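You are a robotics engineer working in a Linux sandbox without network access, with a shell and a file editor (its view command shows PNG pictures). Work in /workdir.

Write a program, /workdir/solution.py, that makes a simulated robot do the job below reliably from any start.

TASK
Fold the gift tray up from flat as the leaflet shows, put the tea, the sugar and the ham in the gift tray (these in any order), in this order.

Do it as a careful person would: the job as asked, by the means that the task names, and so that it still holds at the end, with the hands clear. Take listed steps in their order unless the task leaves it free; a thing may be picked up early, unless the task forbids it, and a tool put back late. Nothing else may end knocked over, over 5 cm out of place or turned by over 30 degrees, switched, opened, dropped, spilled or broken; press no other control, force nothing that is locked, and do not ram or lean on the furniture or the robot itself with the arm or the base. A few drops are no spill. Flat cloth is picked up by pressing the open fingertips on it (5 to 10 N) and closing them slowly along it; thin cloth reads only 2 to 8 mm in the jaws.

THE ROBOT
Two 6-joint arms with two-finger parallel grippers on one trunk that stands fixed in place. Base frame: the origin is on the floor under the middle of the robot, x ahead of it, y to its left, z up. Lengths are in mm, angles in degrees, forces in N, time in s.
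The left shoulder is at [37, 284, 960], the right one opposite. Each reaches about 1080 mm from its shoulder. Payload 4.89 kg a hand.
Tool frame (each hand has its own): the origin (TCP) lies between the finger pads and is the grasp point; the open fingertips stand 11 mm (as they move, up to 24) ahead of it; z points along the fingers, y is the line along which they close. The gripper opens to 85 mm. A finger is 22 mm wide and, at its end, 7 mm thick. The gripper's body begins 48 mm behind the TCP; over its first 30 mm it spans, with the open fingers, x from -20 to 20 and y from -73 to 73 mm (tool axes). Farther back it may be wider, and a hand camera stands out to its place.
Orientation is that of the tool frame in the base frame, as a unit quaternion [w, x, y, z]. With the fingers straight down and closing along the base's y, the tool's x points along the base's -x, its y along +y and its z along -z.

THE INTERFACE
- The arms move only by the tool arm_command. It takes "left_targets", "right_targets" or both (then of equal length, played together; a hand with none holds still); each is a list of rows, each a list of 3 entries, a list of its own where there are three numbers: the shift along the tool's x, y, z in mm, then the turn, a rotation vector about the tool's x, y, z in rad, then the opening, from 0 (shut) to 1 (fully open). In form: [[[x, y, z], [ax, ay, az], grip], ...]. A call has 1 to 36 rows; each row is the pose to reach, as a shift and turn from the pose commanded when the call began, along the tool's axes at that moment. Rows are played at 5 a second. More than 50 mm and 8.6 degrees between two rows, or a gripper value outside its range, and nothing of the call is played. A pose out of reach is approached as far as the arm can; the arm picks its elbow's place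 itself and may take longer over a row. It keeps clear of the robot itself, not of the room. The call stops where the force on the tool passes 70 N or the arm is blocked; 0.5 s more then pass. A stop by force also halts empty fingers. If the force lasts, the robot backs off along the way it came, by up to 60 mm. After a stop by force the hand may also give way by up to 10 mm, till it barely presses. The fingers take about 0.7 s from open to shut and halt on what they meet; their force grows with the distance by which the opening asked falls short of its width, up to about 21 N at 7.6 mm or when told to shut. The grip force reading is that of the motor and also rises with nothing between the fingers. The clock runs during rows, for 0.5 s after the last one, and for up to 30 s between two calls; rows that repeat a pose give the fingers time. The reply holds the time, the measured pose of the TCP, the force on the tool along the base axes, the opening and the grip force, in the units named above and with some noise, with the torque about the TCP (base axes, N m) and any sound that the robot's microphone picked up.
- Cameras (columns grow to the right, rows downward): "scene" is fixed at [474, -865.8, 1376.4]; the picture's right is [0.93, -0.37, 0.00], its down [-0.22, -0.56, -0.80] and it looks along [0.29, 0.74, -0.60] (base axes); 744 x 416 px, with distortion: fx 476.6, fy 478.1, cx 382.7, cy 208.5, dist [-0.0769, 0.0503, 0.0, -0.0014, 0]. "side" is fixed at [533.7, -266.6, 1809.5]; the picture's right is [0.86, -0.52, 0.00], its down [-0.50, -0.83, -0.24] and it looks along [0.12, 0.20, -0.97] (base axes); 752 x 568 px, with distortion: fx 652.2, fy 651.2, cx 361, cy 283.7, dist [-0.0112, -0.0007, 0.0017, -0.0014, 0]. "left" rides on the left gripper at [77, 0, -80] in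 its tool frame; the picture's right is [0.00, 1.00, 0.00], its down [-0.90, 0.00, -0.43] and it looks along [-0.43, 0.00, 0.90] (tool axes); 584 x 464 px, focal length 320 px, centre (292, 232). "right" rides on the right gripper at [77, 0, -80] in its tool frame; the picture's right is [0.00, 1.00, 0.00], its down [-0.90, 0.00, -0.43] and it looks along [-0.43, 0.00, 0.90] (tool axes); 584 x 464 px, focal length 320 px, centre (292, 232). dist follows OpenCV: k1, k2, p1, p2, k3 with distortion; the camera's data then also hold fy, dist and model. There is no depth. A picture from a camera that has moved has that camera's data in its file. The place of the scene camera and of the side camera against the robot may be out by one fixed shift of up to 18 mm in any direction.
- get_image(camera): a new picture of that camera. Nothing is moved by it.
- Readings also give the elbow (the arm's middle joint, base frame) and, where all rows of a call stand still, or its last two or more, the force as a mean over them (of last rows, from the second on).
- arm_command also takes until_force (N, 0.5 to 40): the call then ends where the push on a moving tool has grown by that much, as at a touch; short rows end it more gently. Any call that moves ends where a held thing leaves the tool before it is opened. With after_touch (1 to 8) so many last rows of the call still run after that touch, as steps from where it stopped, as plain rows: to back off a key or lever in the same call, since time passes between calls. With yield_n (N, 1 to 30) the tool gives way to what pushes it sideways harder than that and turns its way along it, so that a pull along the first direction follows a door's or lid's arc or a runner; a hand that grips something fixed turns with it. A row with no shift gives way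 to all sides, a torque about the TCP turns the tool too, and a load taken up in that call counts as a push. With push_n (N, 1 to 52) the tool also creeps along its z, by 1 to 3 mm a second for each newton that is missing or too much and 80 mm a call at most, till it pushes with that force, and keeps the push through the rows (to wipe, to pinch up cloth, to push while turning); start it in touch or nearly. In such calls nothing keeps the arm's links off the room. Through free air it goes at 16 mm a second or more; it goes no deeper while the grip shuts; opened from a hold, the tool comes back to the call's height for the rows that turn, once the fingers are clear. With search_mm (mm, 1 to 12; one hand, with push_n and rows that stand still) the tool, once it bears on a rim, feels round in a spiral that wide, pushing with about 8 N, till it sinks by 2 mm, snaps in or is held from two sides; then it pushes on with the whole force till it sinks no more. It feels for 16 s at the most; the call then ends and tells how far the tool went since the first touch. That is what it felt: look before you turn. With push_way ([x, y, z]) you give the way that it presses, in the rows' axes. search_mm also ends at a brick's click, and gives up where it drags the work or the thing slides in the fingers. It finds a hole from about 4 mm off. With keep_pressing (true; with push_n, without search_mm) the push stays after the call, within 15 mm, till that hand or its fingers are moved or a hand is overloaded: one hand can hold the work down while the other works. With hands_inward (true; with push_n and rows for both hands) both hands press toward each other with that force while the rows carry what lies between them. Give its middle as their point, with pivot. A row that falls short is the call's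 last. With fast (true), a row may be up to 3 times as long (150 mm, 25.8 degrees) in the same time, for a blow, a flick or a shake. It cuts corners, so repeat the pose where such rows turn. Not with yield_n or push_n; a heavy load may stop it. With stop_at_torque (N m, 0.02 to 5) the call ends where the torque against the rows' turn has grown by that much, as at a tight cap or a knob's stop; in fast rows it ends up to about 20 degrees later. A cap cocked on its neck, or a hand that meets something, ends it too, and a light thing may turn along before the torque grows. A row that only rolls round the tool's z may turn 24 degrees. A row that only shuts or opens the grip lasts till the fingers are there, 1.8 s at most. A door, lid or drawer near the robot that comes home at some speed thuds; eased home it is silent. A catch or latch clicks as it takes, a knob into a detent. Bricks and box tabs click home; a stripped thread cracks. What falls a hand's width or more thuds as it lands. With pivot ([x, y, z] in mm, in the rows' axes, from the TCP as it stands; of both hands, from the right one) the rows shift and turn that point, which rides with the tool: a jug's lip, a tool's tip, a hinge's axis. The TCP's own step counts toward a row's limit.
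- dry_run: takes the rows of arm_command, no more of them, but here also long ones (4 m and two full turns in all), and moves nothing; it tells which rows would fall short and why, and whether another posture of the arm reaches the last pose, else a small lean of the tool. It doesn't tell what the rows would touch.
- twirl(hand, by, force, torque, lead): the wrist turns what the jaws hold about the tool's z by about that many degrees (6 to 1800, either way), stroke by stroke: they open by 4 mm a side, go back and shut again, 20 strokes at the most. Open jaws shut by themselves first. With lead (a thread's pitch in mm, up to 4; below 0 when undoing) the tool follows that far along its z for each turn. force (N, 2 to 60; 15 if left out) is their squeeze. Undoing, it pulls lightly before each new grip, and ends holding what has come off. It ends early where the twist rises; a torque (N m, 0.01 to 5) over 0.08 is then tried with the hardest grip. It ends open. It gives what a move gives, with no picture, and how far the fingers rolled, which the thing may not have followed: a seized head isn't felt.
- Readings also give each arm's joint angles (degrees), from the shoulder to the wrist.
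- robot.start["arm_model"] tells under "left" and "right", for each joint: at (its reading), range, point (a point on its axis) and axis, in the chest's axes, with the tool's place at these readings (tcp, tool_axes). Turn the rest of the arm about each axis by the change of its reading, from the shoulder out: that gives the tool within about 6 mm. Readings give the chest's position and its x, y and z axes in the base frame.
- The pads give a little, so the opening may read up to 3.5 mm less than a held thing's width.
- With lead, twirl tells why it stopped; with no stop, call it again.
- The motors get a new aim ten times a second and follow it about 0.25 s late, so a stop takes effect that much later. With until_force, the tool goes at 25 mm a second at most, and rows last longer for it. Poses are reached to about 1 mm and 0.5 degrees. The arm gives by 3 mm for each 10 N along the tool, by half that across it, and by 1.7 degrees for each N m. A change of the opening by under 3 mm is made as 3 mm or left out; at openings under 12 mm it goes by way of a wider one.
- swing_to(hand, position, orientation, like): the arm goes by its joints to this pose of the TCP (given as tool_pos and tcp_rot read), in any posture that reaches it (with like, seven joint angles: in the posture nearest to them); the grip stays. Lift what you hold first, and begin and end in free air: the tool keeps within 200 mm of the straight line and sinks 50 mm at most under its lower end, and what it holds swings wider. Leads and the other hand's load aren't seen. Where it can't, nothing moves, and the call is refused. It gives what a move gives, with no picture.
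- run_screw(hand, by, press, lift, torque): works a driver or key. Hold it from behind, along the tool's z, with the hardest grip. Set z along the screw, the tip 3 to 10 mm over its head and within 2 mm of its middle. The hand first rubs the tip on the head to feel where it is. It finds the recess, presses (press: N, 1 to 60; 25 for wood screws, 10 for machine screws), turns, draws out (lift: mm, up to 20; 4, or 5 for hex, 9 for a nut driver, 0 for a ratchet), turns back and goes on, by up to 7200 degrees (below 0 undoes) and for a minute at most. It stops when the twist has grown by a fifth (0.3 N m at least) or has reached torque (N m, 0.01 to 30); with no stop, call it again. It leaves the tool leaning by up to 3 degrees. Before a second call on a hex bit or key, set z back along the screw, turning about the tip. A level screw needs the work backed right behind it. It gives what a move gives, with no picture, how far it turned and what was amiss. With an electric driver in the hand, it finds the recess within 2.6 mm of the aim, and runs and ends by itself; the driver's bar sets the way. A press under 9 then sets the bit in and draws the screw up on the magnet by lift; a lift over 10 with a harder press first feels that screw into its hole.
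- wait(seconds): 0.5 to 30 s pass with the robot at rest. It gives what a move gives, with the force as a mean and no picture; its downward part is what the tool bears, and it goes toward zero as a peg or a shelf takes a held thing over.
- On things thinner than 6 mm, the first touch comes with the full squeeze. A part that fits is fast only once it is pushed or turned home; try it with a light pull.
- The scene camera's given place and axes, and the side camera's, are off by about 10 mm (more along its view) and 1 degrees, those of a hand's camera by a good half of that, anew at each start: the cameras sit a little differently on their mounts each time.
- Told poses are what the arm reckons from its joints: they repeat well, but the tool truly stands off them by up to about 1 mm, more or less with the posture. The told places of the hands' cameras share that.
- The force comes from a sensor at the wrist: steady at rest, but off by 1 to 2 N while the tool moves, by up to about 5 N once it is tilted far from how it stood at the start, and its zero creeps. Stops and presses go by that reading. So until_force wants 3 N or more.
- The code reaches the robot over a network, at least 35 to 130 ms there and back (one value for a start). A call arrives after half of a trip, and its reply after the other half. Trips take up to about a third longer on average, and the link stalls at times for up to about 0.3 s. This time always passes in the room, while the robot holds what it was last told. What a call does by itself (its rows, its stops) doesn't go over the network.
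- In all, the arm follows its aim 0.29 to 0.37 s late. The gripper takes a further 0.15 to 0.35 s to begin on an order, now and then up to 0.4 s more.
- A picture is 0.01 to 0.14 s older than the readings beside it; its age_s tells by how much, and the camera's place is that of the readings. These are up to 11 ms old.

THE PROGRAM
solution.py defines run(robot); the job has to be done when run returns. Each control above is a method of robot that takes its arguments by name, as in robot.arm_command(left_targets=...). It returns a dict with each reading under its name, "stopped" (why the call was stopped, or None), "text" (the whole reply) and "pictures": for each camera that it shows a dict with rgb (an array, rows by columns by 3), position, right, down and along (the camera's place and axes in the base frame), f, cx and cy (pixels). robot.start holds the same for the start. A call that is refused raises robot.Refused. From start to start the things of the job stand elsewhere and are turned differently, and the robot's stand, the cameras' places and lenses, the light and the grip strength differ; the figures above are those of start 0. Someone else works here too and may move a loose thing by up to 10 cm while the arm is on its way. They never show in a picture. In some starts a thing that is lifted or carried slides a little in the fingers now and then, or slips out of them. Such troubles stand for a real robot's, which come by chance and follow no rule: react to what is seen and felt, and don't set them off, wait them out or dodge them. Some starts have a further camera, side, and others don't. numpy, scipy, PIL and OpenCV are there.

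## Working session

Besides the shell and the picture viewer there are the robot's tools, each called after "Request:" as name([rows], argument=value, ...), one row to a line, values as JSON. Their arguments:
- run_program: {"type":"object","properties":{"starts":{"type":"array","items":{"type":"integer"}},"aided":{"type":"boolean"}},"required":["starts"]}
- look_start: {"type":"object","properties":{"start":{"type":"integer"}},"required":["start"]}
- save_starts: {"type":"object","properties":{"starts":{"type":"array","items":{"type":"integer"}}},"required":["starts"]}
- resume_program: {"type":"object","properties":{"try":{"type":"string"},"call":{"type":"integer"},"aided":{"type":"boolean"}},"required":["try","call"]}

Start 0 reads:
t: 0.0
left_tool_pos: [679.3, 178.0, 975.4]
left_tcp_rot: [0.0, 0.0, 1.0, 0.0]
left_ft_force: [0.0, 0.0, 0.0]
left_ft_torque: [0.0, 0.0, 0.0]
left_width: 85.1
left_gripper_force: 0.1
left_joint angles: [9.7, 25.1, 0.0, 83.9, 109.0, 90.0, 9.7]
left_elbow: [236.9, 382.9, 1345.0]
right_tool_pos: [525.7, -336.6, 978.7]
right_tcp_rot: [0.0, 0.0, 1.0, 0.0]
right_ft_force: [0.0, 0.0, 0.0]
right_ft_torque: [0.0, 0.0, 0.0]
right_width: 85.1
right_gripper_force: 0.1
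right_joint angles: [-6.3, -0.3, 0.0, 115.1, 114.8, 90.0, -6.3]
right_elbow: [59.0, -412.9, 1385.2]
chest position: [0.1, 0.0, 959.9]
chest axes: [[1.0, -0.0002, 0.0], [0.0002, 1.0, 0.0], [0.0, 0.0, 1.0]]
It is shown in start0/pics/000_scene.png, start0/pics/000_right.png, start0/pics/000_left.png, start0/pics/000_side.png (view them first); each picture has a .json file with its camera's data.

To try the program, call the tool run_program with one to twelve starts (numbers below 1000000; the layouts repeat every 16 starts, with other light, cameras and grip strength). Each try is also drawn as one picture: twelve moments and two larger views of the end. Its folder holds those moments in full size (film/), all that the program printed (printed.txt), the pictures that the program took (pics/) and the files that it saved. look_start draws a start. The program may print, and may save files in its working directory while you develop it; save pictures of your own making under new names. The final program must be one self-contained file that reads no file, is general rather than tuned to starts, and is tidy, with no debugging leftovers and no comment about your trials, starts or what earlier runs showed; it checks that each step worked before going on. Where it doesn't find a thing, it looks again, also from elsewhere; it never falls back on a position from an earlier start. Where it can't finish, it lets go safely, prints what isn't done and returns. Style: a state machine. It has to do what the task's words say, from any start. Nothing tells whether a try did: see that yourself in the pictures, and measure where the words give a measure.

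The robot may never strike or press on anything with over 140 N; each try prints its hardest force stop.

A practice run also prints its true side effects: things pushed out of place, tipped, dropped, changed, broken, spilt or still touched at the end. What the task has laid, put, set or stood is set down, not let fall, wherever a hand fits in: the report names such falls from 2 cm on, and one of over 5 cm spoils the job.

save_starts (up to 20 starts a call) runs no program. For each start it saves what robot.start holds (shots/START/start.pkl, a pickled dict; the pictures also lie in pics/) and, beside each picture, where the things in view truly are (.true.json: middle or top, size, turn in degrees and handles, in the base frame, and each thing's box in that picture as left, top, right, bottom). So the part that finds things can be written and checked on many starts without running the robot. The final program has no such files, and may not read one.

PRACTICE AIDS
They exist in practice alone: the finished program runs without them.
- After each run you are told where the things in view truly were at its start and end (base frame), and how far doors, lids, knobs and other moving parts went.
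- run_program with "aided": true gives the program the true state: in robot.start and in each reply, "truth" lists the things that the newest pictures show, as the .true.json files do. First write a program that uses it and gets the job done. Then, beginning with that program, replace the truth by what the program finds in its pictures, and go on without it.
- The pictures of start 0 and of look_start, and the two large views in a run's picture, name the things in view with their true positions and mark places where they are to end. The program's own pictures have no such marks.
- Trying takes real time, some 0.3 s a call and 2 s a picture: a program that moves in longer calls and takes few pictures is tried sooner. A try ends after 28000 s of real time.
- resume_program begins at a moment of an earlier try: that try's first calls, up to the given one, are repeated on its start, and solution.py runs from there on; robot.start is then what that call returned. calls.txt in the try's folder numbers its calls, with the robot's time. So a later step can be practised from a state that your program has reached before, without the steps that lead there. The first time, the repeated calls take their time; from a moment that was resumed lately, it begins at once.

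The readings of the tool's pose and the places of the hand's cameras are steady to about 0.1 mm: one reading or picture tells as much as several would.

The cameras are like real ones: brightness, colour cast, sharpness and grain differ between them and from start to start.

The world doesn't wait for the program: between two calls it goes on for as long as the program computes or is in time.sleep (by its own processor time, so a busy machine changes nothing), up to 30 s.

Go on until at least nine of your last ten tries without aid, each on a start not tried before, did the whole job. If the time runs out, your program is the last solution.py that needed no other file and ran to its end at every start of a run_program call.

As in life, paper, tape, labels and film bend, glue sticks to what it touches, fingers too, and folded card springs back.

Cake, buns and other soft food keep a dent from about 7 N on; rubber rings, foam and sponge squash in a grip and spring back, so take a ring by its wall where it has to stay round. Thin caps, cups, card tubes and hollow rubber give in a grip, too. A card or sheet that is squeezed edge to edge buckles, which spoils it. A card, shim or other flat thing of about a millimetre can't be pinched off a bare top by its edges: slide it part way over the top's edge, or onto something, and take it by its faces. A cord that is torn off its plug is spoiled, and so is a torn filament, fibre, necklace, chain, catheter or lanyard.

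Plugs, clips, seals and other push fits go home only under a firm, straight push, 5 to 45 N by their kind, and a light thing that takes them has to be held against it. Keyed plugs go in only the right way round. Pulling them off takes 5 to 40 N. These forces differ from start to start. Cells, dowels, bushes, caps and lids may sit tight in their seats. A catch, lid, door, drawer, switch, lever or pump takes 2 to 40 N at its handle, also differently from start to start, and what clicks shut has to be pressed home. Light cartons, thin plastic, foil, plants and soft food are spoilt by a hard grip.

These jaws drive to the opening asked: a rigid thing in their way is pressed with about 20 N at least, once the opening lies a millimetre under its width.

```bash
cd /workdir; ls -laR . | head -50; cat start0/pics/*.json; nproc; free -g; python3 -c "import cv2, numpy, scipy; print(cv2.__version__, numpy.__version__, scipy.__version__)"
```

```text
.:
total 16
drwxr-xr-x  4 agent agent 4096 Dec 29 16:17 .
drwxr-xr-x 22 root  root  4096 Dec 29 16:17 ..
drwxr-xr-x  2 agent agent 4096 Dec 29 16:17 pics
drwxr-xr-x  3 agent agent 4096 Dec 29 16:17 start0

./pics:
total 8
drwxr-xr-x 2 agent agent 4096 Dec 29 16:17 .
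drwxr-xr-x 4 agent agent 4096 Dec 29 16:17 ..

./start0:
total 12
drwxr-xr-x 3 agent agent 4096 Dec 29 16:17 .
drwxr-xr-x 4 agent agent 4096 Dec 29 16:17 ..
drwxr-xr-x 2 agent agent 4096 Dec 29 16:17 pics

./start0/pics:
total 1772
drwxr-xr-x 2 agent agent   4096 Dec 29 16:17 .
drwxr-xr-x 3 agent agent   4096 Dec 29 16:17 ..
-rw-r--r-- 1 agent agent    194 Jan  1  1970 000_left.json
-rw-r--r-- 1 agent agent 363862 Jan  1  1970 000_left.png
-rw-r--r-- 1 agent agent    191 Jan  1  1970 000_right.json
-rw-r--r-- 1 agent agent 406533 Jan  1  1970 000_right.png
-rw-r--r-- 1 agent agent    273 Jan  1  1970 000_scene.json
-rw-r--r-- 1 agent agent 499418 Jan  1  1970 000_scene.png
-rw-r--r-- 1 agent agent    277 Jan  1  1970 000_side.json
-rw-r--r-- 1 agent agent 513206 Jan  1  1970 000_side.png
{"position": [603.3, 178.4, 1055.1], "right": [0.0004, 1.0, -0.0001], "down": [0.9028, -0.0003, 0.4299], "along": [0.4299, -0.0004, -0.9028], "f": 319.9, "cx": 292.0, "cy": 232.0, "age_s": 0.05}{"position": [449.6, -337.0, 1058.9], "right": [-0.0002, 1.0, 0.0003], "down": [0.903, 0.0001, 0.4298], "along": [0.4298, 0.0004, -0.903], "f": 319.9, "cx": 292.0, "cy": 232.0, "age_s": 0.05}{"position": [474.0, -865.8, 1376.4], "right": [0.9297, -0.3683, 0.0], "down": [-0.2215, -0.5591, -0.7989], "along": [0.2943, 0.7428, -0.6014], "f": 476.6, "cx": 382.7, "cy": 208.5, "fy": 478.1, "dist": [-0.0769, 0.0503, 0.0, -0.0014, 0], "model": "radial", "age_s": 0.095}{"position": [533.7, -266.6, 1809.5], "right": [0.8565, -0.5162, 0.0], "down": [-0.5017, -0.8324, -0.2353], "along": [0.1214, 0.2015, -0.9719], "f": 652.2, "cx": 361.0, "cy": 283.7, "fy": 651.2, "dist": [-0.0112, -0.0007, 0.0017, -0.0014, 0], "model": "radial", "age_s": 0.102}2
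               total        used        free      shared  buff/cache   available
Mem:               3           0           3           0           0           3
Swap:              0           0           0
4.12.0 2.3.5 1.16.1
```

View /workdir/start0/pics/000_scene.png

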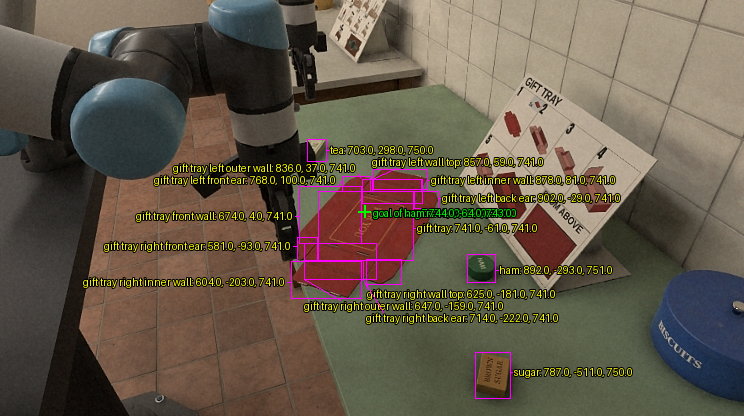

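View /workdir/start0/pics/000_side.png

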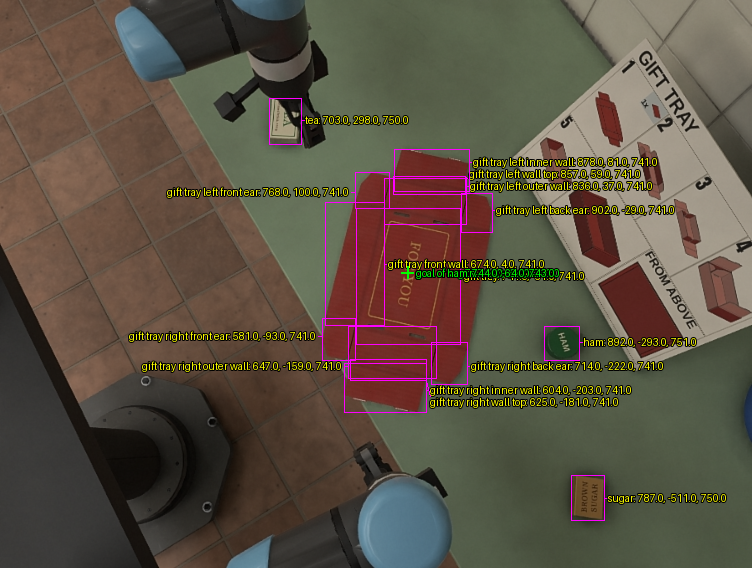

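View /workdir/start0/pics/000_left.png

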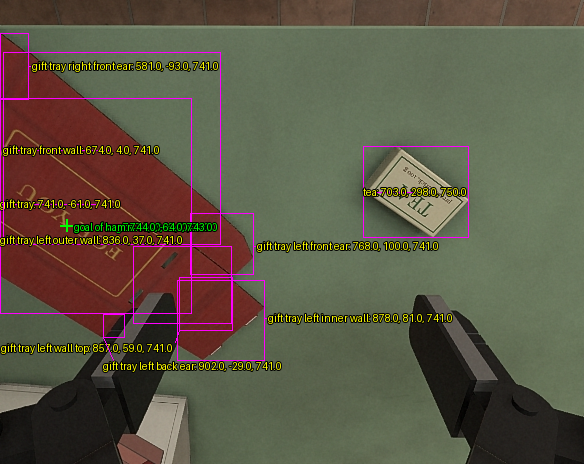

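View /workdir/start0/pics/000_right.png

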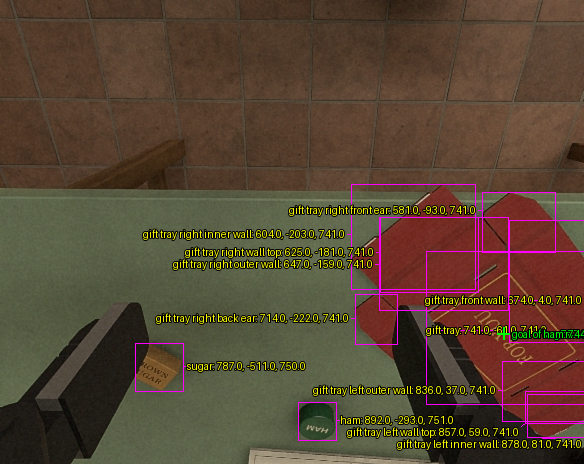

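Request:
save_starts(starts=[0,1,2,3,4,5,6,7,8,9,10,11,12,13,14,15])

```text
shots/0: start.pkl, pics/000_scene.true.json, pics/000_right.true.json, pics/000_left.true.json, pics/000_side.true.json
shots/1: start.pkl, pics/000_scene.true.json, pics/000_right.true.json, pics/000_left.true.json, pics/000_side.true.json
shots/2: start.pkl, pics/000_scene.true.json, pics/000_right.true.json, pics/000_left.true.json, pics/000_side.true.json
shots/3: start.pkl, pics/000_scene.true.json, pics/000_right.true.json, pics/000_left.true.json, pics/000_side.true.json
shots/4: start.pkl, pics/000_scene.true.json, pics/000_right.true.json, pics/000_left.true.json, pics/000_side.true.json
shots/5: start.pkl, pics/000_scene.true.json, pics/000_right.true.json, pics/000_left.true.json, pics/000_side.true.json
shots/6: start.pkl, pics/000_scene.true.json, pics/000_right.true.json, pics/000_left.true.json, pics/000_side.true.json
shots/7: start.pkl, pics/000_scene.true.json, pics/000_right.true.json, pics/000_left.true.json, pics/000_side.true.json
shots/8: start.pkl, pics/000_scene.true.json, pics/000_right.true.json, pics/000_left.true.json, pics/000_side.true.json
shots/9: start.pkl, pics/000_scene.true.json, pics/000_right.true.json, pics/000_left.true.json, pics/000_side.true.json
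shots/10: start.pkl, pics/000_scene.true.json, pics/000_right.true.json, pics/000_left.true.json, pics/000_side.true.json
shots/11: start.pkl, pics/000_scene.true.json, pics/000_right.true.json, pics/000_left.true.json, pics/000_side.true.json
shots/12: start.pkl, pics/000_scene.true.json, pics/000_right.true.json, pics/000_left.true.json, pics/000_side.true.json
shots/13: start.pkl, pics/000_scene.true.json, pics/000_right.true.json, pics/000_left.true.json, pics/000_side.true.json
shots/14: start.pkl, pics/000_scene.true.json, pics/000_right.true.json, pics/000_left.true.json, pics/000_side.true.json
shots/15: start.pkl, pics/000_scene.true.json, pics/000_right.true.json, pics/000_left.true.json, pics/000_side.true.json
```

```bash
cd /workdir; ls shots/0 shots/0/pics; cat shots/0/pics/000_side.true.json; python3 -c "
import pickle
d=pickle.load(open('shots/0/start.pkl','rb'))
for k,v in d.items():
    if k=='pictures':
        for c,p in v.items(): print(c,{a:(b if a!='rgb' else b.shape) for a,b in p.items()})
    else: print(k,repr(v))
"
```

```text
shots/0:
pics
start.pkl

shots/0/pics:
000_left.json
000_left.png
000_left.true.json
000_right.json
000_right.png
000_right.true.json
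000_scene.json
000_scene.png
000_scene.true.json
000_side.json
000_side.png
000_side.true.json
{"time_s": 0.0, "things": [{"name": "gift tray", "centre": [741.0, -61.0, 741.0], "size": [216.0, 133.0, 3.0], "yaw": -134.0, "tilt": 0, "foot_top_z": [740.0, 743.0], "box": [356, 208, 460, 344]}, {"name": "tea", "centre": [703.0, 298.0, 750.0], "size": [88.0, 50.0, 21.0], "yaw": -124.0, "tilt": 0, "foot_top_z": [740.0, 761.0], "box": [269, 98, 301, 144]}, {"name": "gift tray inside", "top": [744.0, -64.0, 743.0], "size": [172.0, 106.0], "yaw": -134.0}, {"name": "sugar", "centre": [787.0, -511.0, 750.0], "size": [60.0, 44.0, 21.0], "yaw": 52.0, "tilt": 0, "foot_top_z": [740.0, 761.0], "box": [571, 475, 604, 520]}, {"name": "ham", "centre": [892.0, -293.0, 751.0], "size": [52.0, 52.0, 23.0], "yaw": -105.0, "tilt": 0, "foot_top_z": [740.0, 763.0], "box": [544, 326, 579, 360]}, {"name": "gift tray left front ear", "centre": [768.0, 100.0, 741.0], "handles": [[788.0, 115.0, 741.0]], "moves": "turns", "axis": [0.72, -0.7, 0.0], "pivot": [746.0, 80.0, 741.0], "now": 0.0, "shut_open": [90.0, 0.0], "box": [355, 172, 389, 208]}, {"name": "gift tray right inner wall", "centre": [604.0, -203.0, 741.0], "handles": [[591.0, -217.0, 741.0]], "moves": "turns", "axis": [-0.72, 0.7, 0.0], "pivot": [623.0, -183.0, 741.0], "now": 0.0, "shut_open": [90.0, 0.0], "box": [344, 363, 426, 412]}, {"name": "gift tray front wall", "centre": [674.0, 4.0, 741.0], "moves": "turns", "axis": [0.7, 0.72, 0.0], "pivot": [694.0, -15.0, 741.0], "now": 0.0, "shut_open": [90.0, 0.0], "box": [325, 202, 384, 325]}, {"name": "gift tray right wall top", "centre": [625.0, -181.0, 741.0], "moves": "turns", "axis": [-0.72, 0.7, 0.0], "pivot": [628.0, -178.0, 741.0], "now": 0.0, "shut_open": [90.0, 0.0], "box": [350, 359, 426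, 380]}, {"name": "gift tray left outer wall", "centre": [836.0, 37.0, 741.0], "moves": "turns", "axis": [0.72, -0.7, 0.0], "pivot": [817.0, 17.0, 741.0], "now": 0.0, "shut_open": [90.0, 0.0], "box": [384, 178, 466, 224]}, {"name": "gift tray left wall top", "centre": [857.0, 59.0, 741.0], "moves": "turns", "axis": [0.72, -0.7, 0.0], "pivot": [855.0, 56.0, 741.0], "now": 0.0, "shut_open": [90.0, 0.0], "box": [393, 176, 465, 194]}, {"name": "gift tray right outer wall", "centre": [647.0, -159.0, 741.0], "moves": "turns", "axis": [-0.72, 0.7, 0.0], "pivot": [666.0, -139.0, 741.0], "now": 0.0, "shut_open": [90.0, 0.0], "box": [348, 326, 436, 378]}, {"name": "gift tray left inner wall", "centre": [878.0, 81.0, 741.0], "handles": [[892.0, 94.0, 741.0]], "moves": "turns", "axis": [0.72, -0.7, 0.0], "pivot": [860.0, 61.0, 741.0], "now": 0.0, "shut_open": [90.0, 0.0], "box": [394, 149, 469, 191]}, {"name": "gift tray right back ear", "centre": [714.0, -222.0, 741.0], "handles": [[694.0, -237.0, 741.0]], "moves": "turns", "axis": [-0.72, 0.7, 0.0], "pivot": [737.0, -202.0, 741.0], "now": 0.0, "shut_open": [90.0, 0.0], "box": [431, 342, 467, 384]}, {"name": "gift tray right front ear", "centre": [581.0, -93.0, 741.0], "handles": [[567.0, -114.0, 741.0]], "moves": "turns", "axis": [-0.72, 0.7, 0.0], "pivot": [600.0, -71.0, 741.0], "now": 0.0, "shut_open": [90.0, 0.0], "box": [322, 318, 355, 360]}, {"name": "gift tray left back ear", "centre": [902.0, -29.0, 741.0], "handles": [[916.0, -8.0, 741.0]], "moves": "turns", "axis": [0.72, -0.7, 0.0], "pivot": [882.0, -52.0, 741.0], "now": 0.0, "shut_open": [90.0, 0.0], "box": [461, 193, 492, 232]}]}stopped None
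text 't: 0.0\nleft_tool_pos: [679.3, 178.0, 975.4]\nleft_tcp_rot: [0.0, 0.0, 1.0, 0.0]\nleft_ft_force: [0.0, 0.0, 0.0]\nleft_ft_torque: [0.0, 0.0, 0.0]\nleft_width: 85.1\nleft_gripper_force: 0.1\nleft_joint angles: [9.7, 25.1, 0.0, 83.9, 109.0, 90.0, 9.7]\nleft_elbow: [236.9, 382.9, 1345.0]\nright_tool_pos: [525.7, -336.6, 978.7]\nright_tcp_rot: [0.0, 0.0, 1.0, 0.0]\nright_ft_force: [0.0, 0.0, 0.0]\nright_ft_torque: [0.0, 0.0, 0.0]\nright_width: 85.1\nright_gripper_force: 0.1\nright_joint angles: [-6.3, -0.3, 0.0, 115.1, 114.8, 90.0, -6.3]\nright_elbow: [59.0, -412.9, 1385.2]\nchest position: [0.1, 0.0, 959.9]\nchest axes: [[1.0, -0.0002, 0.0], [0.0002, 1.0, 0.0], [0.0, 0.0, 1.0]]'
t 0.0
left_tool_pos [679.3, 178.0, 975.4]
left_tcp_rot [0.0, 0.0, 1.0, 0.0]
left_ft_force [0.0, 0.0, 0.0]
left_ft_torque [0.0, 0.0, 0.0]
left_width 85.1
left_gripper_force 0.1
left_joint angles [9.7, 25.1, 0.0, 83.9, 109.0, 90.0, 9.7]
left_elbow [236.9, 382.9, 1345.0]
right_tool_pos [525.7, -336.6, 978.7]
right_tcp_rot [0.0, 0.0, 1.0, 0.0]
right_ft_force [0.0, 0.0, 0.0]
right_ft_torque [0.0, 0.0, 0.0]
right_width 85.1
right_gripper_force 0.1
right_joint angles [-6.3, -0.3, 0.0, 115.1, 114.8, 90.0, -6.3]
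right_elbow [59.0, -412.9, 1385.2]
chest position [0.1, 0.0, 959.9]
chest axes [[1.0, -0.0002, 0.0], [0.0002, 1.0, 0.0], [0.0, 0.0, 1.0]]
scene {'position': array([ 474. , -865.8, 1376.4]), 'right': array([ 0.9297, -0.3683,  0.    ]), 'down': array([-0.2215, -0.5591, -0.7989]), 'along': array([ 0.2943,  0.7428, -0.6014]), 'f': 476.6, 'cx': 382.7, 'cy': 208.5, 'fy': 478.1, 'dist': array([-0.0769,  0.0503,  0.    , -0.0014,  0.    ]), 'model': 'radial', 'age_s': 0.095, 'rgb': (416, 744, 3)}
right {'position': array([ 449.6, -337. , 1058.9]), 'right': array([-2.e-04,  1.e+00,  3.e-04]), 'down': array([9.030e-01, 1.000e-04, 4.298e-01]), 'along': array([ 4.298e-01,  4.000e-04, -9.030e-01]), 'f': 319.9, 'cx': 292.0, 'cy': 232.0, 'age_s': 0.05, 'rgb': (464, 584, 3)}
left {'position': array([ 603.3,  178.4, 1055.1]), 'right': array([ 4.e-04,  1.e+00, -1.e-04]), 'down': array([ 9.028e-01, -3.000e-04,  4.299e-01]), 'along': array([ 4.299e-01, -4.000e-04, -9.028e-01]), 'f': 319.9, 'cx': 292.0, 'cy': 232.0, 'age_s': 0.05, 'rgb': (464, 584, 3)}
side {'position': array([ 533.7, -266.6, 1809.5]), 'right': array([ 0.8565, -0.5162,  0.    ]), 'down': array([-0.5017, -0.8324, -0.2353]), 'along': array([ 0.1214,  0.2015, -0.9719]), 'f': 652.2, 'cx': 361.0, 'cy': 283.7, 'fy': 651.2, 'dist': array([-0.0112, -0.0007,  0.0017, -0.0014,  0.    ]), 'model': 'radial', 'age_s': 0.102, 'rgb': (568, 752, 3)}
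arm_model {'left': {'at': [9.7, 25.09, 0.0, 83.9, 109.03, 89.98, 9.67], 'range': [[-170.0, 170.0], [-95.0, 112.0], [0.0, 0.0], [2.0, 164.0], [-66.0, 273.0], [-170.0, 170.0], [-175.0, 175.0]], 'point': [[60.0, 420.0, 0.0], [36.8, 284.0, 0.0], [36.8, 284.0, 0.0], [236.5, 382.7, 384.9], [601.9, 320.3, 257.3], [580.5, 195.1, 257.3], [679.1, 178.2, 157.4]], 'axis': [[0.0, 0.0, -1.0], [0.1685, 0.9857, 0.0], [0.0, 0.0, 0.0], [0.1685, 0.9857, 0.0], [-0.1685, -0.9857, 0.0], [0.9857, -0.1685, 0.0006], [-0.0006, 0.0004, 1.0]], 'slides': [False, False, False, False, False, False, False], 'tcp': [679.2, 178.1, 15.3], 'tool_axes': [[-1.0, 0.0004, -0.0006], [0.0004, 1.0, -0.0004], [0.0006, -0.0004, -1.0]]}, 'right': {'at': [-6.3, -0.27, 0.0, 115.06, 114.8, 90.01, -6.3], 'range': [[-170.0, 170.0], [-95.0, 112.0], [0.0, 0.0], [2.0, 164.0], [-66.0, 273.0], [-170.0, 170.0], [-175.0, 175.0]], 'point': [[60.0, -420.0, 0.0], [75.1, -282.8, 0.0], [75.1, -282.8, 0.0], [58.7, -412.8, 425.0], [412.5, -451.8, 260.7], [426.4, -325.6, 260.7], [525.9, -336.6, 160.7]], 'axis': [[0.0, 0.0, 1.0], [0.1097, 0.994, 0.0], [0.0, 0.0, 0.0], [0.1097, 0.994, 0.0], [-0.1097, -0.994, 0.0], [-0.994, 0.1097, -0.0003], [0.0003, -0.0002, -1.0]], 'slides': [False, False, False, False, False, False, False], 'tcp': [525.9, -336.6, 18.7], 'tool_axes': [[-1.0, 0.0, -0.0003], [0.0, 1.0, -0.0002], [0.0003, -0.0002, -1.0]]}}
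```

```bash
cd /workdir; mkdir -p v; python3 -c "
from PIL import Image
for cam in ['scene','side']:
  for g in range(2):
    ims=[Image.open(f'shots/{i}/pics/000_{cam}.png') for i in range(8*g,8*g+8)]
    print([im.size for im in ims])
    W,H=(640,400) if cam=='scene' else (500,400)
    n=3 if cam=='scene' else 4
    M=Image.new('RGB',(W*n,H*((8+n-1)//n)))
    for i,im in enumerate(ims):
        im=im.copy(); im.thumbnail((W,H)); M.paste(im,((i%n)*W,(i//n)*H))
    M.save(f'v/{cam}{g}.png')
"
```

```text
[(744, 416), (744, 416), (744, 416), (744, 416), (744, 416), (744, 416), (744, 416), (744, 416)]
[(744, 416), (744, 416), (744, 416), (744, 416), (744, 416), (744, 416), (744, 416), (744, 416)]
[(752, 568), (752, 568), (752, 568), (752, 568), (752, 568), (752, 568), (752, 568), (752, 568)]
[(752, 568), (752, 568), (752, 568), (752, 568), (752, 568), (752, 568), (752, 568), (752, 568)]
```

View /workdir/v/side0.png

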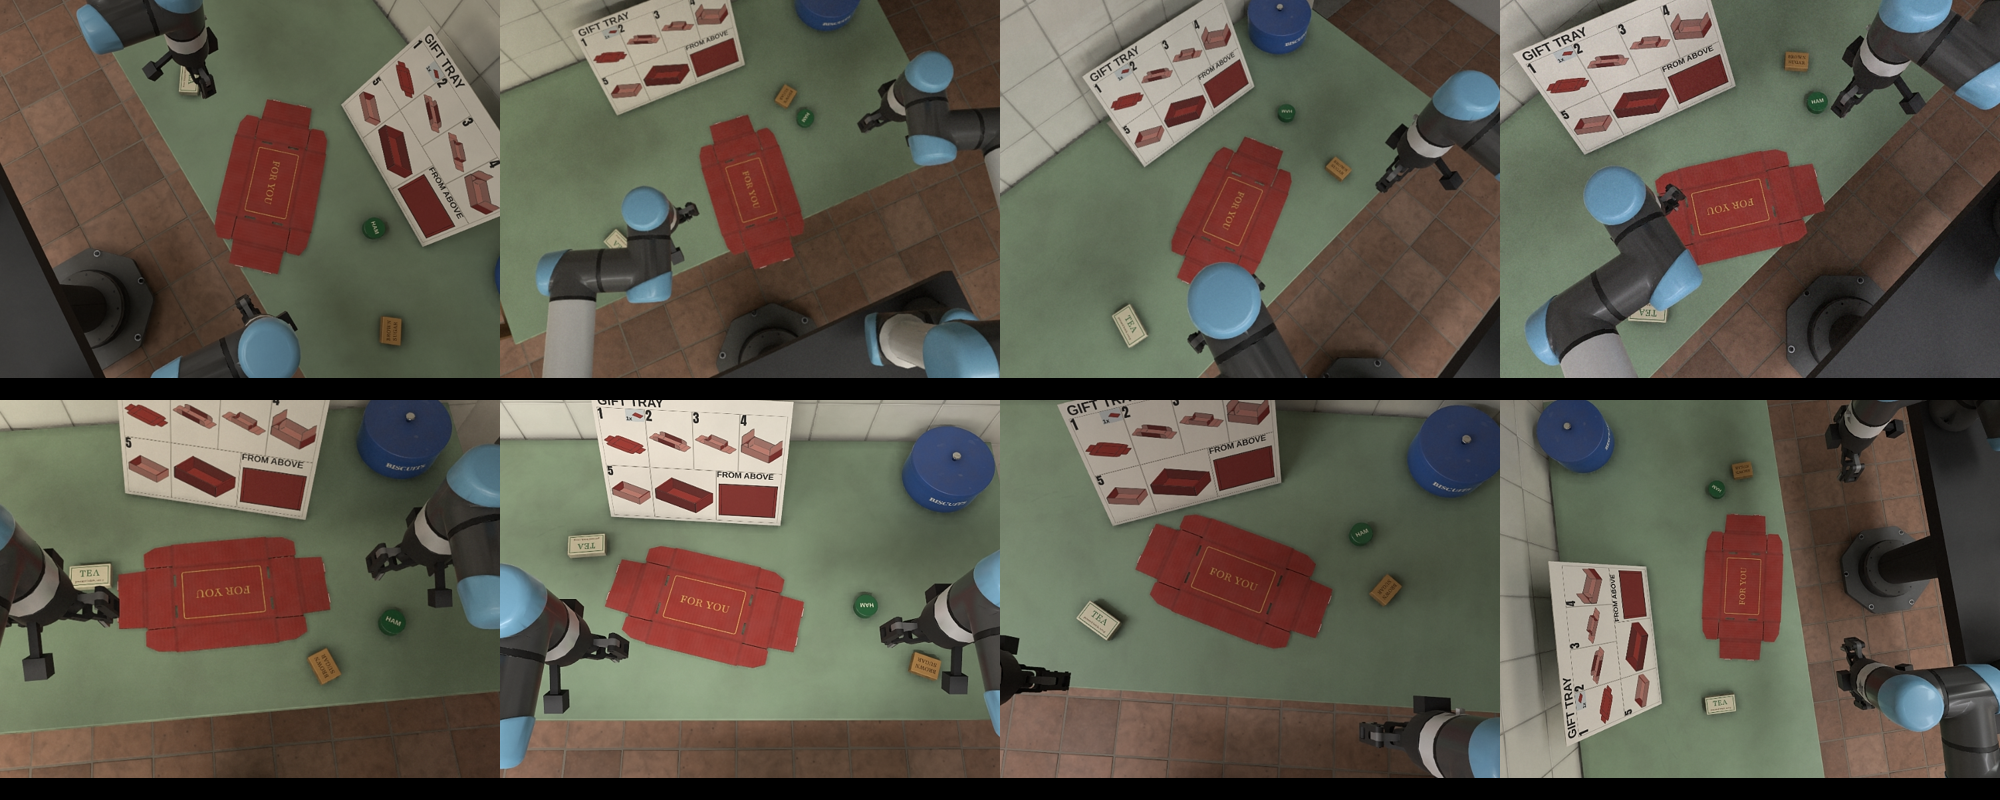

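View /workdir/v/side1.png

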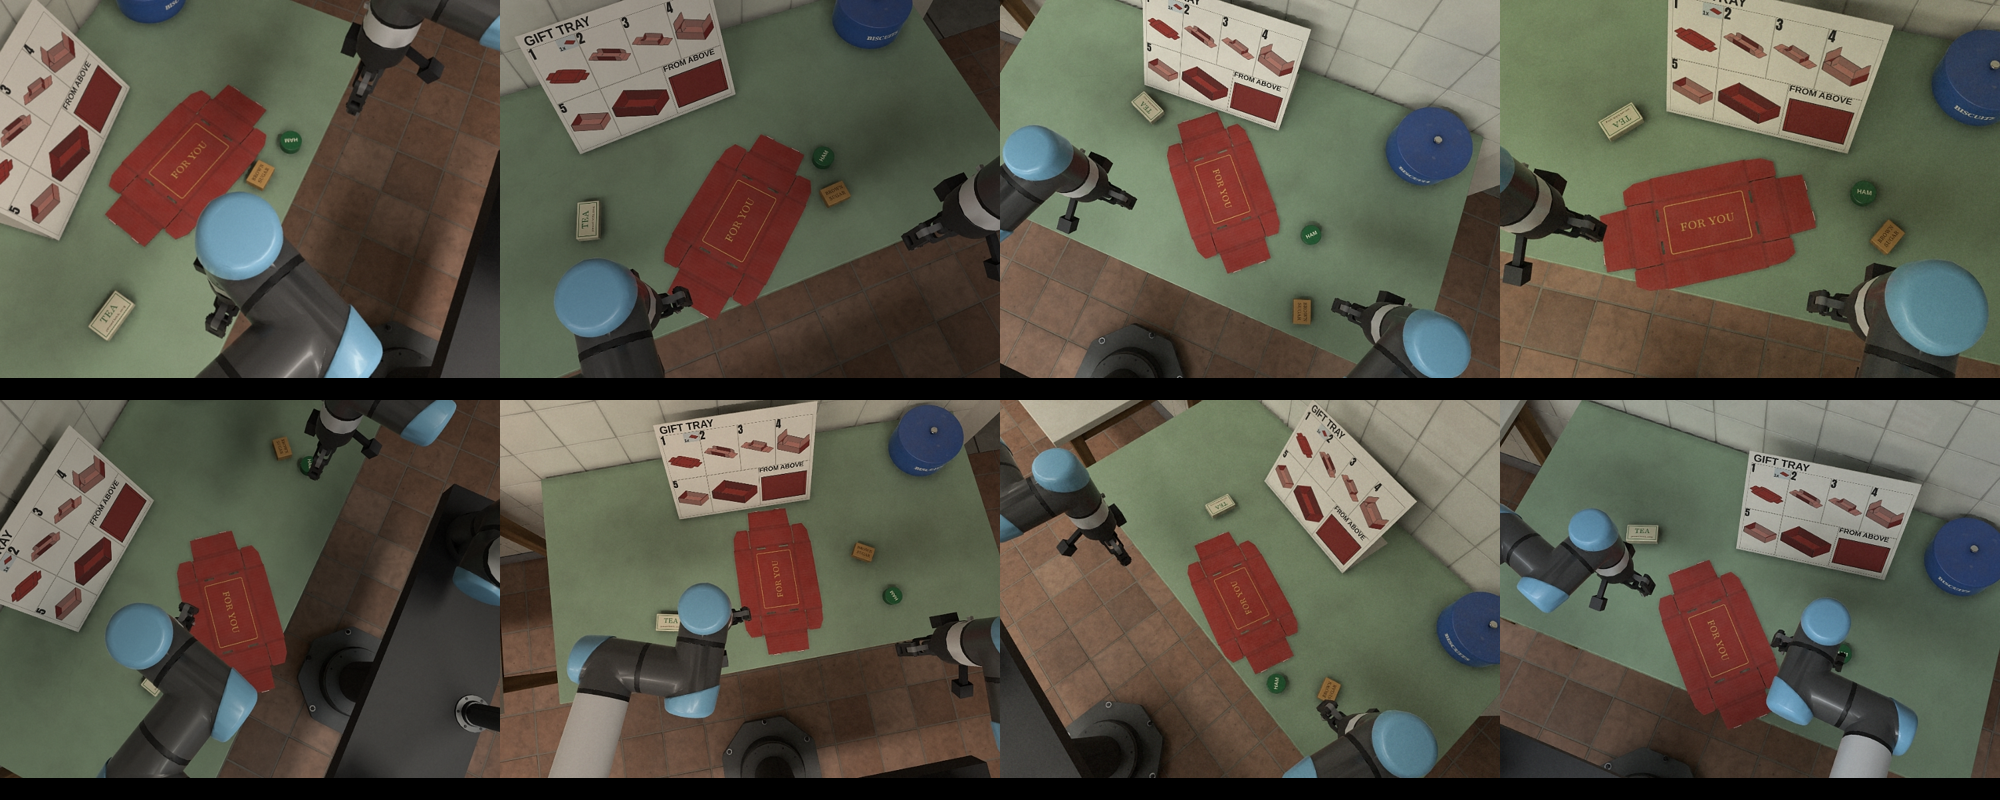

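View /workdir/v/scene0.png

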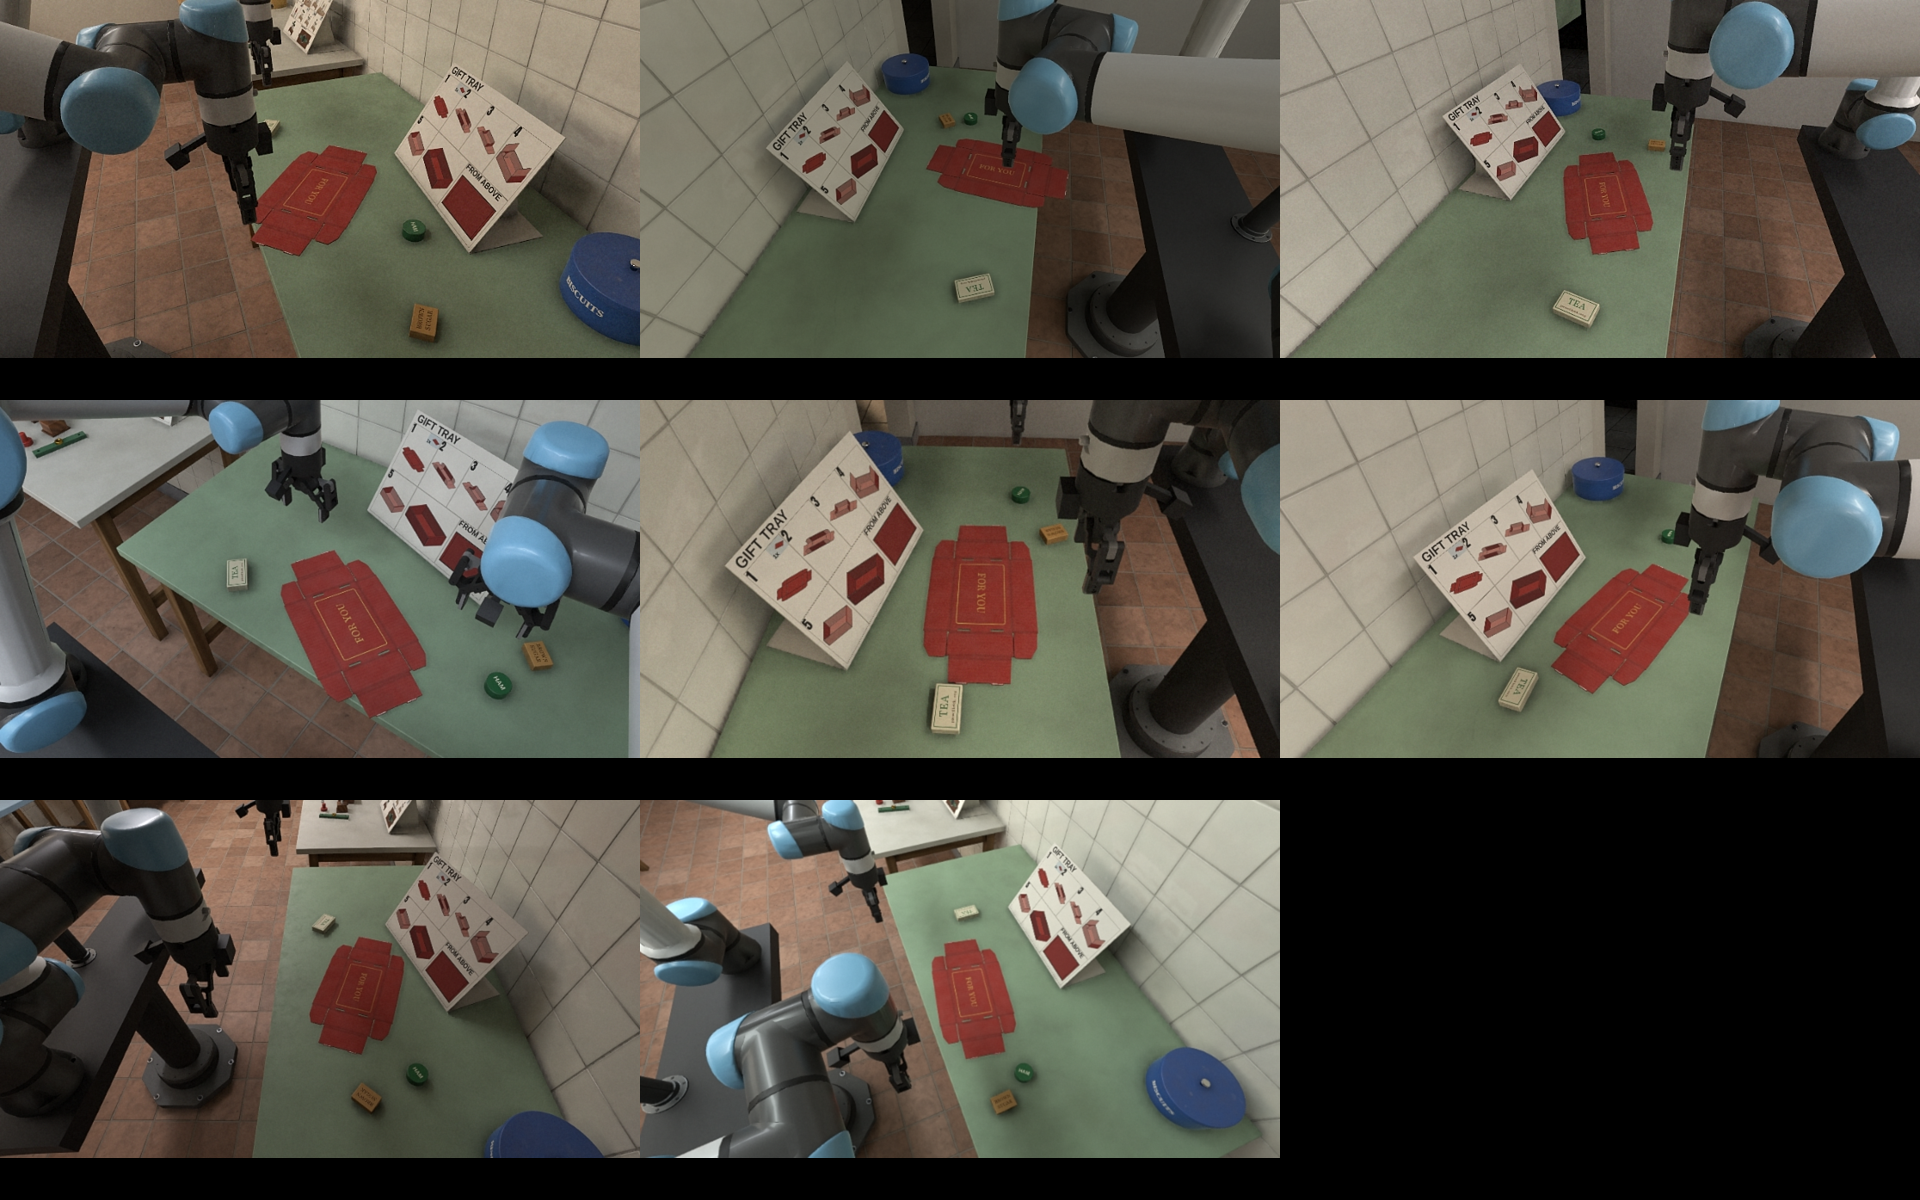

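```bash
cd /workdir; cat > tab.py <<'E'
import json,glob,numpy as np,pickle
for i in range(16):
    T={}
    for f in glob.glob(f'shots/{i}/pics/*.true.json'):
        for t in json.load(open(f))['things']: T[t['name']]=t
    d=pickle.load(open(f'shots/{i}/start.pkl','rb'))
    print(i,list(d['pictures']), d['chest position'], d['left_tool_pos'],d['right_tool_pos'])
    for n in T:
        t=T[n]
        if 'moves' in t: continue
        print('    ',n,t.get('centre',t.get('top')),t['size'],t['yaw'])
E
python3 tab.py
```

```text
0 ['scene', 'right', 'left', 'side'] [0.1, 0.0, 959.9] [679.3, 178.0, 975.4] [525.7, -336.6, 978.7]
     gift tray [741.0, -61.0, 741.0] [216.0, 133.0, 3.0] -134.0
     tea [703.0, 298.0, 750.0] [88.0, 50.0, 21.0] -124.0
     gift tray inside [744.0, -64.0, 743.0] [172.0, 106.0] -134.0
     sugar [787.0, -511.0, 750.0] [60.0, 44.0, 21.0] 52.0
     ham [892.0, -293.0, 751.0] [52.0, 52.0, 23.0] -105.0
1 ['scene', 'right', 'left', 'side'] [-0.1, 0.1, 960.1] [552.3, 91.0, 1057.0] [577.4, -461.1, 1060.1]
     gift tray [600.0, -141.0, 741.0] [216.0, 133.0, 3.0] 174.0
     tea [597.0, 267.0, 750.0] [88.0, 50.0, 21.0] 23.0
     gift tray inside [599.0, -145.0, 743.0] [172.0, 106.0] 174.0
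     sugar [819.0, -352.0, 750.0] [60.0, 44.0, 21.0] 125.0
     ham [733.0, -377.0, 751.0] [52.0, 52.0, 23.0] 123.0
2 ['scene', 'right', 'left', 'side'] [-0.1, 0.2, 959.8] [594.7, 146.0, 1063.4] [561.1, -302.7, 1012.6]
     gift tray [803.0, -60.0, 741.0] [216.0, 133.0, 3.0] 113.0
     tea [761.0, 326.0, 750.0] [88.0, 50.0, 21.0] 170.0
     gift tray inside [799.0, -62.0, 743.0] [172.0, 106.0] 113.0
     sugar [685.0, -358.0, 750.0] [60.0, 44.0, 21.0] -177.0
     ham [913.0, -384.0, 751.0] [52.0, 52.0, 23.0] 45.0
3 ['scene', 'right', 'left', 'side'] [0.2, 0.1, 960.1] [609.3, 187.3, 982.6] [507.1, -239.3, 1061.3]
     gift tray [566.0, 41.0, 741.0] [216.0, 133.0, 3.0] 59.0
     tea [522.0, 345.0, 750.0] [88.0, 50.0, 21.0] 43.0
     gift tray inside [563.0, 43.0, 743.0] [172.0, 106.0] 59.0
     sugar [721.0, -347.0, 750.0] [60.0, 44.0, 21.0] -138.0
     ham [604.0, -303.0, 751.0] [52.0, 52.0, 23.0] -123.0
4 ['scene', 'right', 'left', 'side'] [0.1, 0.1, 960.0] [522.1, 204.5, 1077.3] [594.9, -305.7, 974.0]
     gift tray [665.0, -2.0, 741.0] [216.0, 133.0, 3.0] 91.0
     tea [719.0, 278.0, 750.0] [88.0, 50.0, 21.0] -90.0
     gift tray inside [661.0, -2.0, 743.0] [172.0, 106.0] 91.0
     sugar [486.0, -193.0, 750.0] [60.0, 44.0, 21.0] 22.0
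     ham [564.0, -348.0, 751.0] [52.0, 52.0, 23.0] -120.0
5 ['scene', 'right', 'left', 'side'] [0.1, -0.0, 960.0] [539.3, 258.8, 1050.5] [563.7, -266.1, 1047.5]
     gift tray [719.0, 100.0, 741.0] [216.0, 133.0, 3.0] -104.0
     tea [864.0, 385.0, 750.0] [88.0, 50.0, 21.0] 95.0
     gift tray inside [723.0, 99.0, 743.0] [172.0, 106.0] -104.0
     sugar [573.0, -391.0, 750.0] [60.0, 44.0, 21.0] 70.0
     ham [711.0, -272.0, 751.0] [52.0, 52.0, 23.0] 90.0
6 ['scene', 'right', 'left', 'side'] [0.1, -0.1, 960.0] [579.2, 194.2, 1066.8] [535.6, -359.9, 1068.8]
     gift tray [827.0, -89.0, 741.0] [216.0, 133.0, 3.0] -108.0
     tea [711.0, 207.0, 750.0] [88.0, 50.0, 21.0] -121.0
     gift tray inside [830.0, -90.0, 743.0] [172.0, 106.0] -108.0
     sugar [819.0, -440.0, 750.0] [60.0, 44.0, 21.0] 140.0
     ham [951.0, -383.0, 751.0] [52.0, 52.0, 23.0] -62.0
7 ['scene', 'right', 'left', 'side'] [-0.1, 0.1, 959.9] [558.7, 264.0, 981.7] [517.0, -215.8, 1026.8]
     gift tray [773.0, 26.0, 741.0] [216.0, 133.0, 3.0] -101.0
     tea [889.0, 367.0, 750.0] [88.0, 50.0, 21.0] 179.0
     gift tray inside [777.0, 25.0, 743.0] [172.0, 106.0] -101.0
     sugar [723.0, -334.0, 750.0] [60.0, 44.0, 21.0] 2.0
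     ham [810.0, -284.0, 751.0] [52.0, 52.0, 23.0] -43.0
8 ['scene', 'right', 'left', 'side'] [-0.1, -0.0, 960.0] [556.0, 69.3, 1067.7] [515.0, -327.5, 1067.9]
     gift tray [822.0, -199.0, 741.0] [216.0, 133.0, 3.0] -102.0
     tea [793.0, 188.0, 750.0] [88.0, 50.0, 21.0] -97.0
     gift tray inside [826.0, -200.0, 743.0] [172.0, 106.0] -102.0
     sugar [651.0, -233.0, 750.0] [60.0, 44.0, 21.0] -93.0
     ham [623.0, -343.0, 751.0] [52.0, 52.0, 23.0] 31.0
9 ['scene', 'right', 'left', 'side'] [-0.1, -0.1, 960.0] [572.6, 272.3, 985.5] [522.8, -202.9, 1036.6]
     gift tray [739.0, 50.0, 741.0] [216.0, 133.0, 3.0] -50.0
     tea [860.0, 376.0, 750.0] [88.0, 50.0, 21.0] -16.0
     gift tray inside [742.0, 52.0, 743.0] [172.0, 106.0] -50.0
     sugar [714.0, -182.0, 750.0] [60.0, 44.0, 21.0] -87.0
     ham [811.0, -196.0, 751.0] [52.0, 52.0, 23.0] -54.0
10 ['scene', 'right', 'left', 'side'] [0.1, 0.0, 960.0] [644.1, 59.0, 984.8] [618.0, -514.3, 978.8]
     gift tray [795.0, -123.0, 741.0] [216.0, 133.0, 3.0] -138.0
     tea [931.0, 170.0, 750.0] [88.0, 50.0, 21.0] 67.0
     gift tray inside [798.0, -126.0, 743.0] [172.0, 106.0] -138.0
     sugar [576.0, -439.0, 750.0] [60.0, 44.0, 21.0] -160.0
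     ham [767.0, -393.0, 751.0] [52.0, 52.0, 23.0] -42.0
11 ['scene', 'right', 'left', 'side'] [0.0, 0.1, 960.2] [550.9, 105.8, 1021.5] [517.8, -339.8, 1057.0]
     gift tray [664.0, -70.0, 741.0] [216.0, 133.0, 3.0] -65.0
     tea [844.0, 173.0, 750.0] [88.0, 50.0, 21.0] 137.0
     gift tray inside [667.0, -68.0, 743.0] [172.0, 106.0] -65.0
     sugar [712.0, -446.0, 750.0] [60.0, 44.0, 21.0] -30.0
     ham [795.0, -383.0, 751.0] [52.0, 52.0, 23.0] -87.0
12 ['scene', 'right', 'left', 'side'] [-0.1, -0.1, 960.0] [602.1, 158.6, 1050.3] [511.5, -340.3, 996.7]
     gift tray [563.0, 30.0, 741.0] [216.0, 133.0, 3.0] 131.0
     tea [655.0, 265.0, 750.0] [88.0, 50.0, 21.0] -101.0
     gift tray inside [560.0, 28.0, 743.0] [172.0, 106.0] 131.0
     sugar [641.0, -466.0, 750.0] [60.0, 44.0, 21.0] 132.0
     ham [546.0, -450.0, 751.0] [52.0, 52.0, 23.0] 121.0
13 ['scene', 'right', 'left', 'side'] [-0.1, -0.1, 960.1] [641.6, 79.5, 1003.7] [516.2, -339.3, 1045.1]
     gift tray [763.0, -107.0, 741.0] [216.0, 133.0, 3.0] -2.0
     tea [686.0, 231.0, 750.0] [88.0, 50.0, 21.0] -102.0
     gift tray inside [763.0, -103.0, 743.0] [172.0, 106.0] -2.0
     sugar [795.0, -382.0, 750.0] [60.0, 44.0, 21.0] -120.0
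     ham [647.0, -437.0, 751.0] [52.0, 52.0, 23.0] 20.0
14 ['scene', 'right', 'left', 'side'] [0.2, -0.1, 960.1] [550.9, 235.8, 986.6] [677.1, -404.4, 987.7]
     gift tray [760.0, 13.0, 741.0] [216.0, 133.0, 3.0] 76.0
     tea [910.0, 304.0, 750.0] [88.0, 50.0, 21.0] 172.0
     gift tray inside [757.0, 14.0, 743.0] [172.0, 106.0] 76.0
     sugar [772.0, -351.0, 750.0] [60.0, 44.0, 21.0] 23.0
     ham [673.0, -245.0, 751.0] [52.0, 52.0, 23.0] 40.0
15 ['scene', 'right', 'left', 'side'] [-0.0, 0.0, 959.9] [550.6, 103.6, 996.0] [532.8, -318.4, 1023.1]
     gift tray [560.0, -103.0, 741.0] [216.0, 133.0, 3.0] -137.0
     tea [766.0, 209.0, 750.0] [88.0, 50.0, 21.0] -70.0
     gift tray inside [563.0, -106.0, 743.0] [172.0, 106.0] -137.0
     sugar [613.0, -319.0, 750.0] [60.0, 44.0, 21.0] -26.0
     ham [639.0, -418.0, 751.0] [52.0, 52.0, 23.0] -82.0
```

```bash
cd /workdir; python3 -c "
from PIL import Image
im=Image.open('shots/11/pics/000_side.png').crop((230,0,610,240)).resize((1520,960),Image.LANCZOS); im.save('v/a.png')
im=Image.open('shots/11/pics/000_side.png').crop((130,220,500,450)).resize((1480,920),Image.LANCZOS); im.save('v/b.png')
"
python3 - <<'E'
import json,glob
T={}
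for f in glob.glob(f'/workdir/shots/13/pics/*.true.json'):
    for t in json.load(open(f))['things']: T[t['name']]=t
for t in T.values(): t.pop('box',None); print(t)
E
```

```text
{'name': 'gift tray', 'centre': [763.0, -107.0, 741.0], 'size': [216.0, 133.0, 3.0], 'yaw': -2.0, 'tilt': 0, 'foot_top_z': [740.0, 743.0]}
{'name': 'tea', 'centre': [686.0, 231.0, 750.0], 'size': [88.0, 50.0, 21.0], 'yaw': -102.0, 'tilt': 0, 'foot_top_z': [740.0, 761.0]}
{'name': 'gift tray inside', 'top': [763.0, -103.0, 743.0], 'size': [172.0, 106.0], 'yaw': -2.0}
{'name': 'sugar', 'centre': [795.0, -382.0, 750.0], 'size': [60.0, 44.0, 21.0], 'yaw': -120.0, 'tilt': 0, 'foot_top_z': [740.0, 761.0]}
{'name': 'ham', 'centre': [647.0, -437.0, 751.0], 'size': [52.0, 52.0, 23.0], 'yaw': 20.0, 'tilt': 0, 'foot_top_z': [740.0, 763.0]}
{'name': 'gift tray left back ear', 'centre': [632.0, -9.0, 741.0], 'handles': [[607.0, -12.0, 741.0]], 'moves': 'turns', 'axis': [0.04, 1.0, 0.0], 'pivot': [662.0, -8.0, 741.0], 'now': 0.0, 'shut_open': [90.0, 0.0]}
{'name': 'gift tray back wall', 'centre': [767.0, -13.0, 741.0], 'moves': 'turns', 'axis': [1.0, -0.04, 0.0], 'pivot': [766.0, -41.0, 741.0], 'now': 0.0, 'shut_open': [90.0, 0.0]}
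{'name': 'gift tray left outer wall', 'centre': [627.0, -101.0, 741.0], 'moves': 'turns', 'axis': [0.04, 1.0, 0.0], 'pivot': [655.0, -103.0, 741.0], 'now': 0.0, 'shut_open': [90.0, 0.0]}
{'name': 'gift tray left wall top', 'centre': [596.0, -100.0, 741.0], 'moves': 'turns', 'axis': [0.04, 1.0, 0.0], 'pivot': [600.0, -100.0, 741.0], 'now': 0.0, 'shut_open': [90.0, 0.0]}
{'name': 'gift tray left inner wall', 'centre': [566.0, -99.0, 741.0], 'handles': [[547.0, -98.0, 741.0]], 'moves': 'turns', 'axis': [0.04, 1.0, 0.0], 'pivot': [593.0, -100.0, 741.0], 'now': 0.0, 'shut_open': [90.0, 0.0]}
{'name': 'gift tray left front ear', 'centre': [625.0, -194.0, 741.0], 'handles': [[600.0, -189.0, 741.0]], 'moves': 'turns', 'axis': [0.04, 1.0, 0.0], 'pivot': [654.0, -197.0, 741.0], 'now': 0.0, 'shut_open': [90.0, 0.0]}
{'name': 'gift tray right back ear', 'centre': [901.0, -20.0, 741.0], 'handles': [[926.0, -25.0, 741.0]], 'moves': 'turns', 'axis': [-0.04, -1.0, 0.0], 'pivot': [872.0, -17.0, 741.0], 'now': 0.0, 'shut_open': [90.0, 0.0]}
{'name': 'gift tray front wall', 'centre': [759.0, -201.0, 741.0], 'moves': 'turns', 'axis': [-1.0, 0.04, 0.0], 'pivot': [760.0, -173.0, 741.0], 'now': 0.0, 'shut_open': [90.0, 0.0]}
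{'name': 'gift tray right outer wall', 'centre': [899.0, -113.0, 741.0], 'moves': 'turns', 'axis': [-0.04, -1.0, 0.0], 'pivot': [871.0, -111.0, 741.0], 'now': 0.0, 'shut_open': [90.0, 0.0]}
{'name': 'gift tray right wall top', 'centre': [930.0, -114.0, 741.0], 'moves': 'turns', 'axis': [-0.04, -1.0, 0.0], 'pivot': [926.0, -114.0, 741.0], 'now': 0.0, 'shut_open': [90.0, 0.0]}
```

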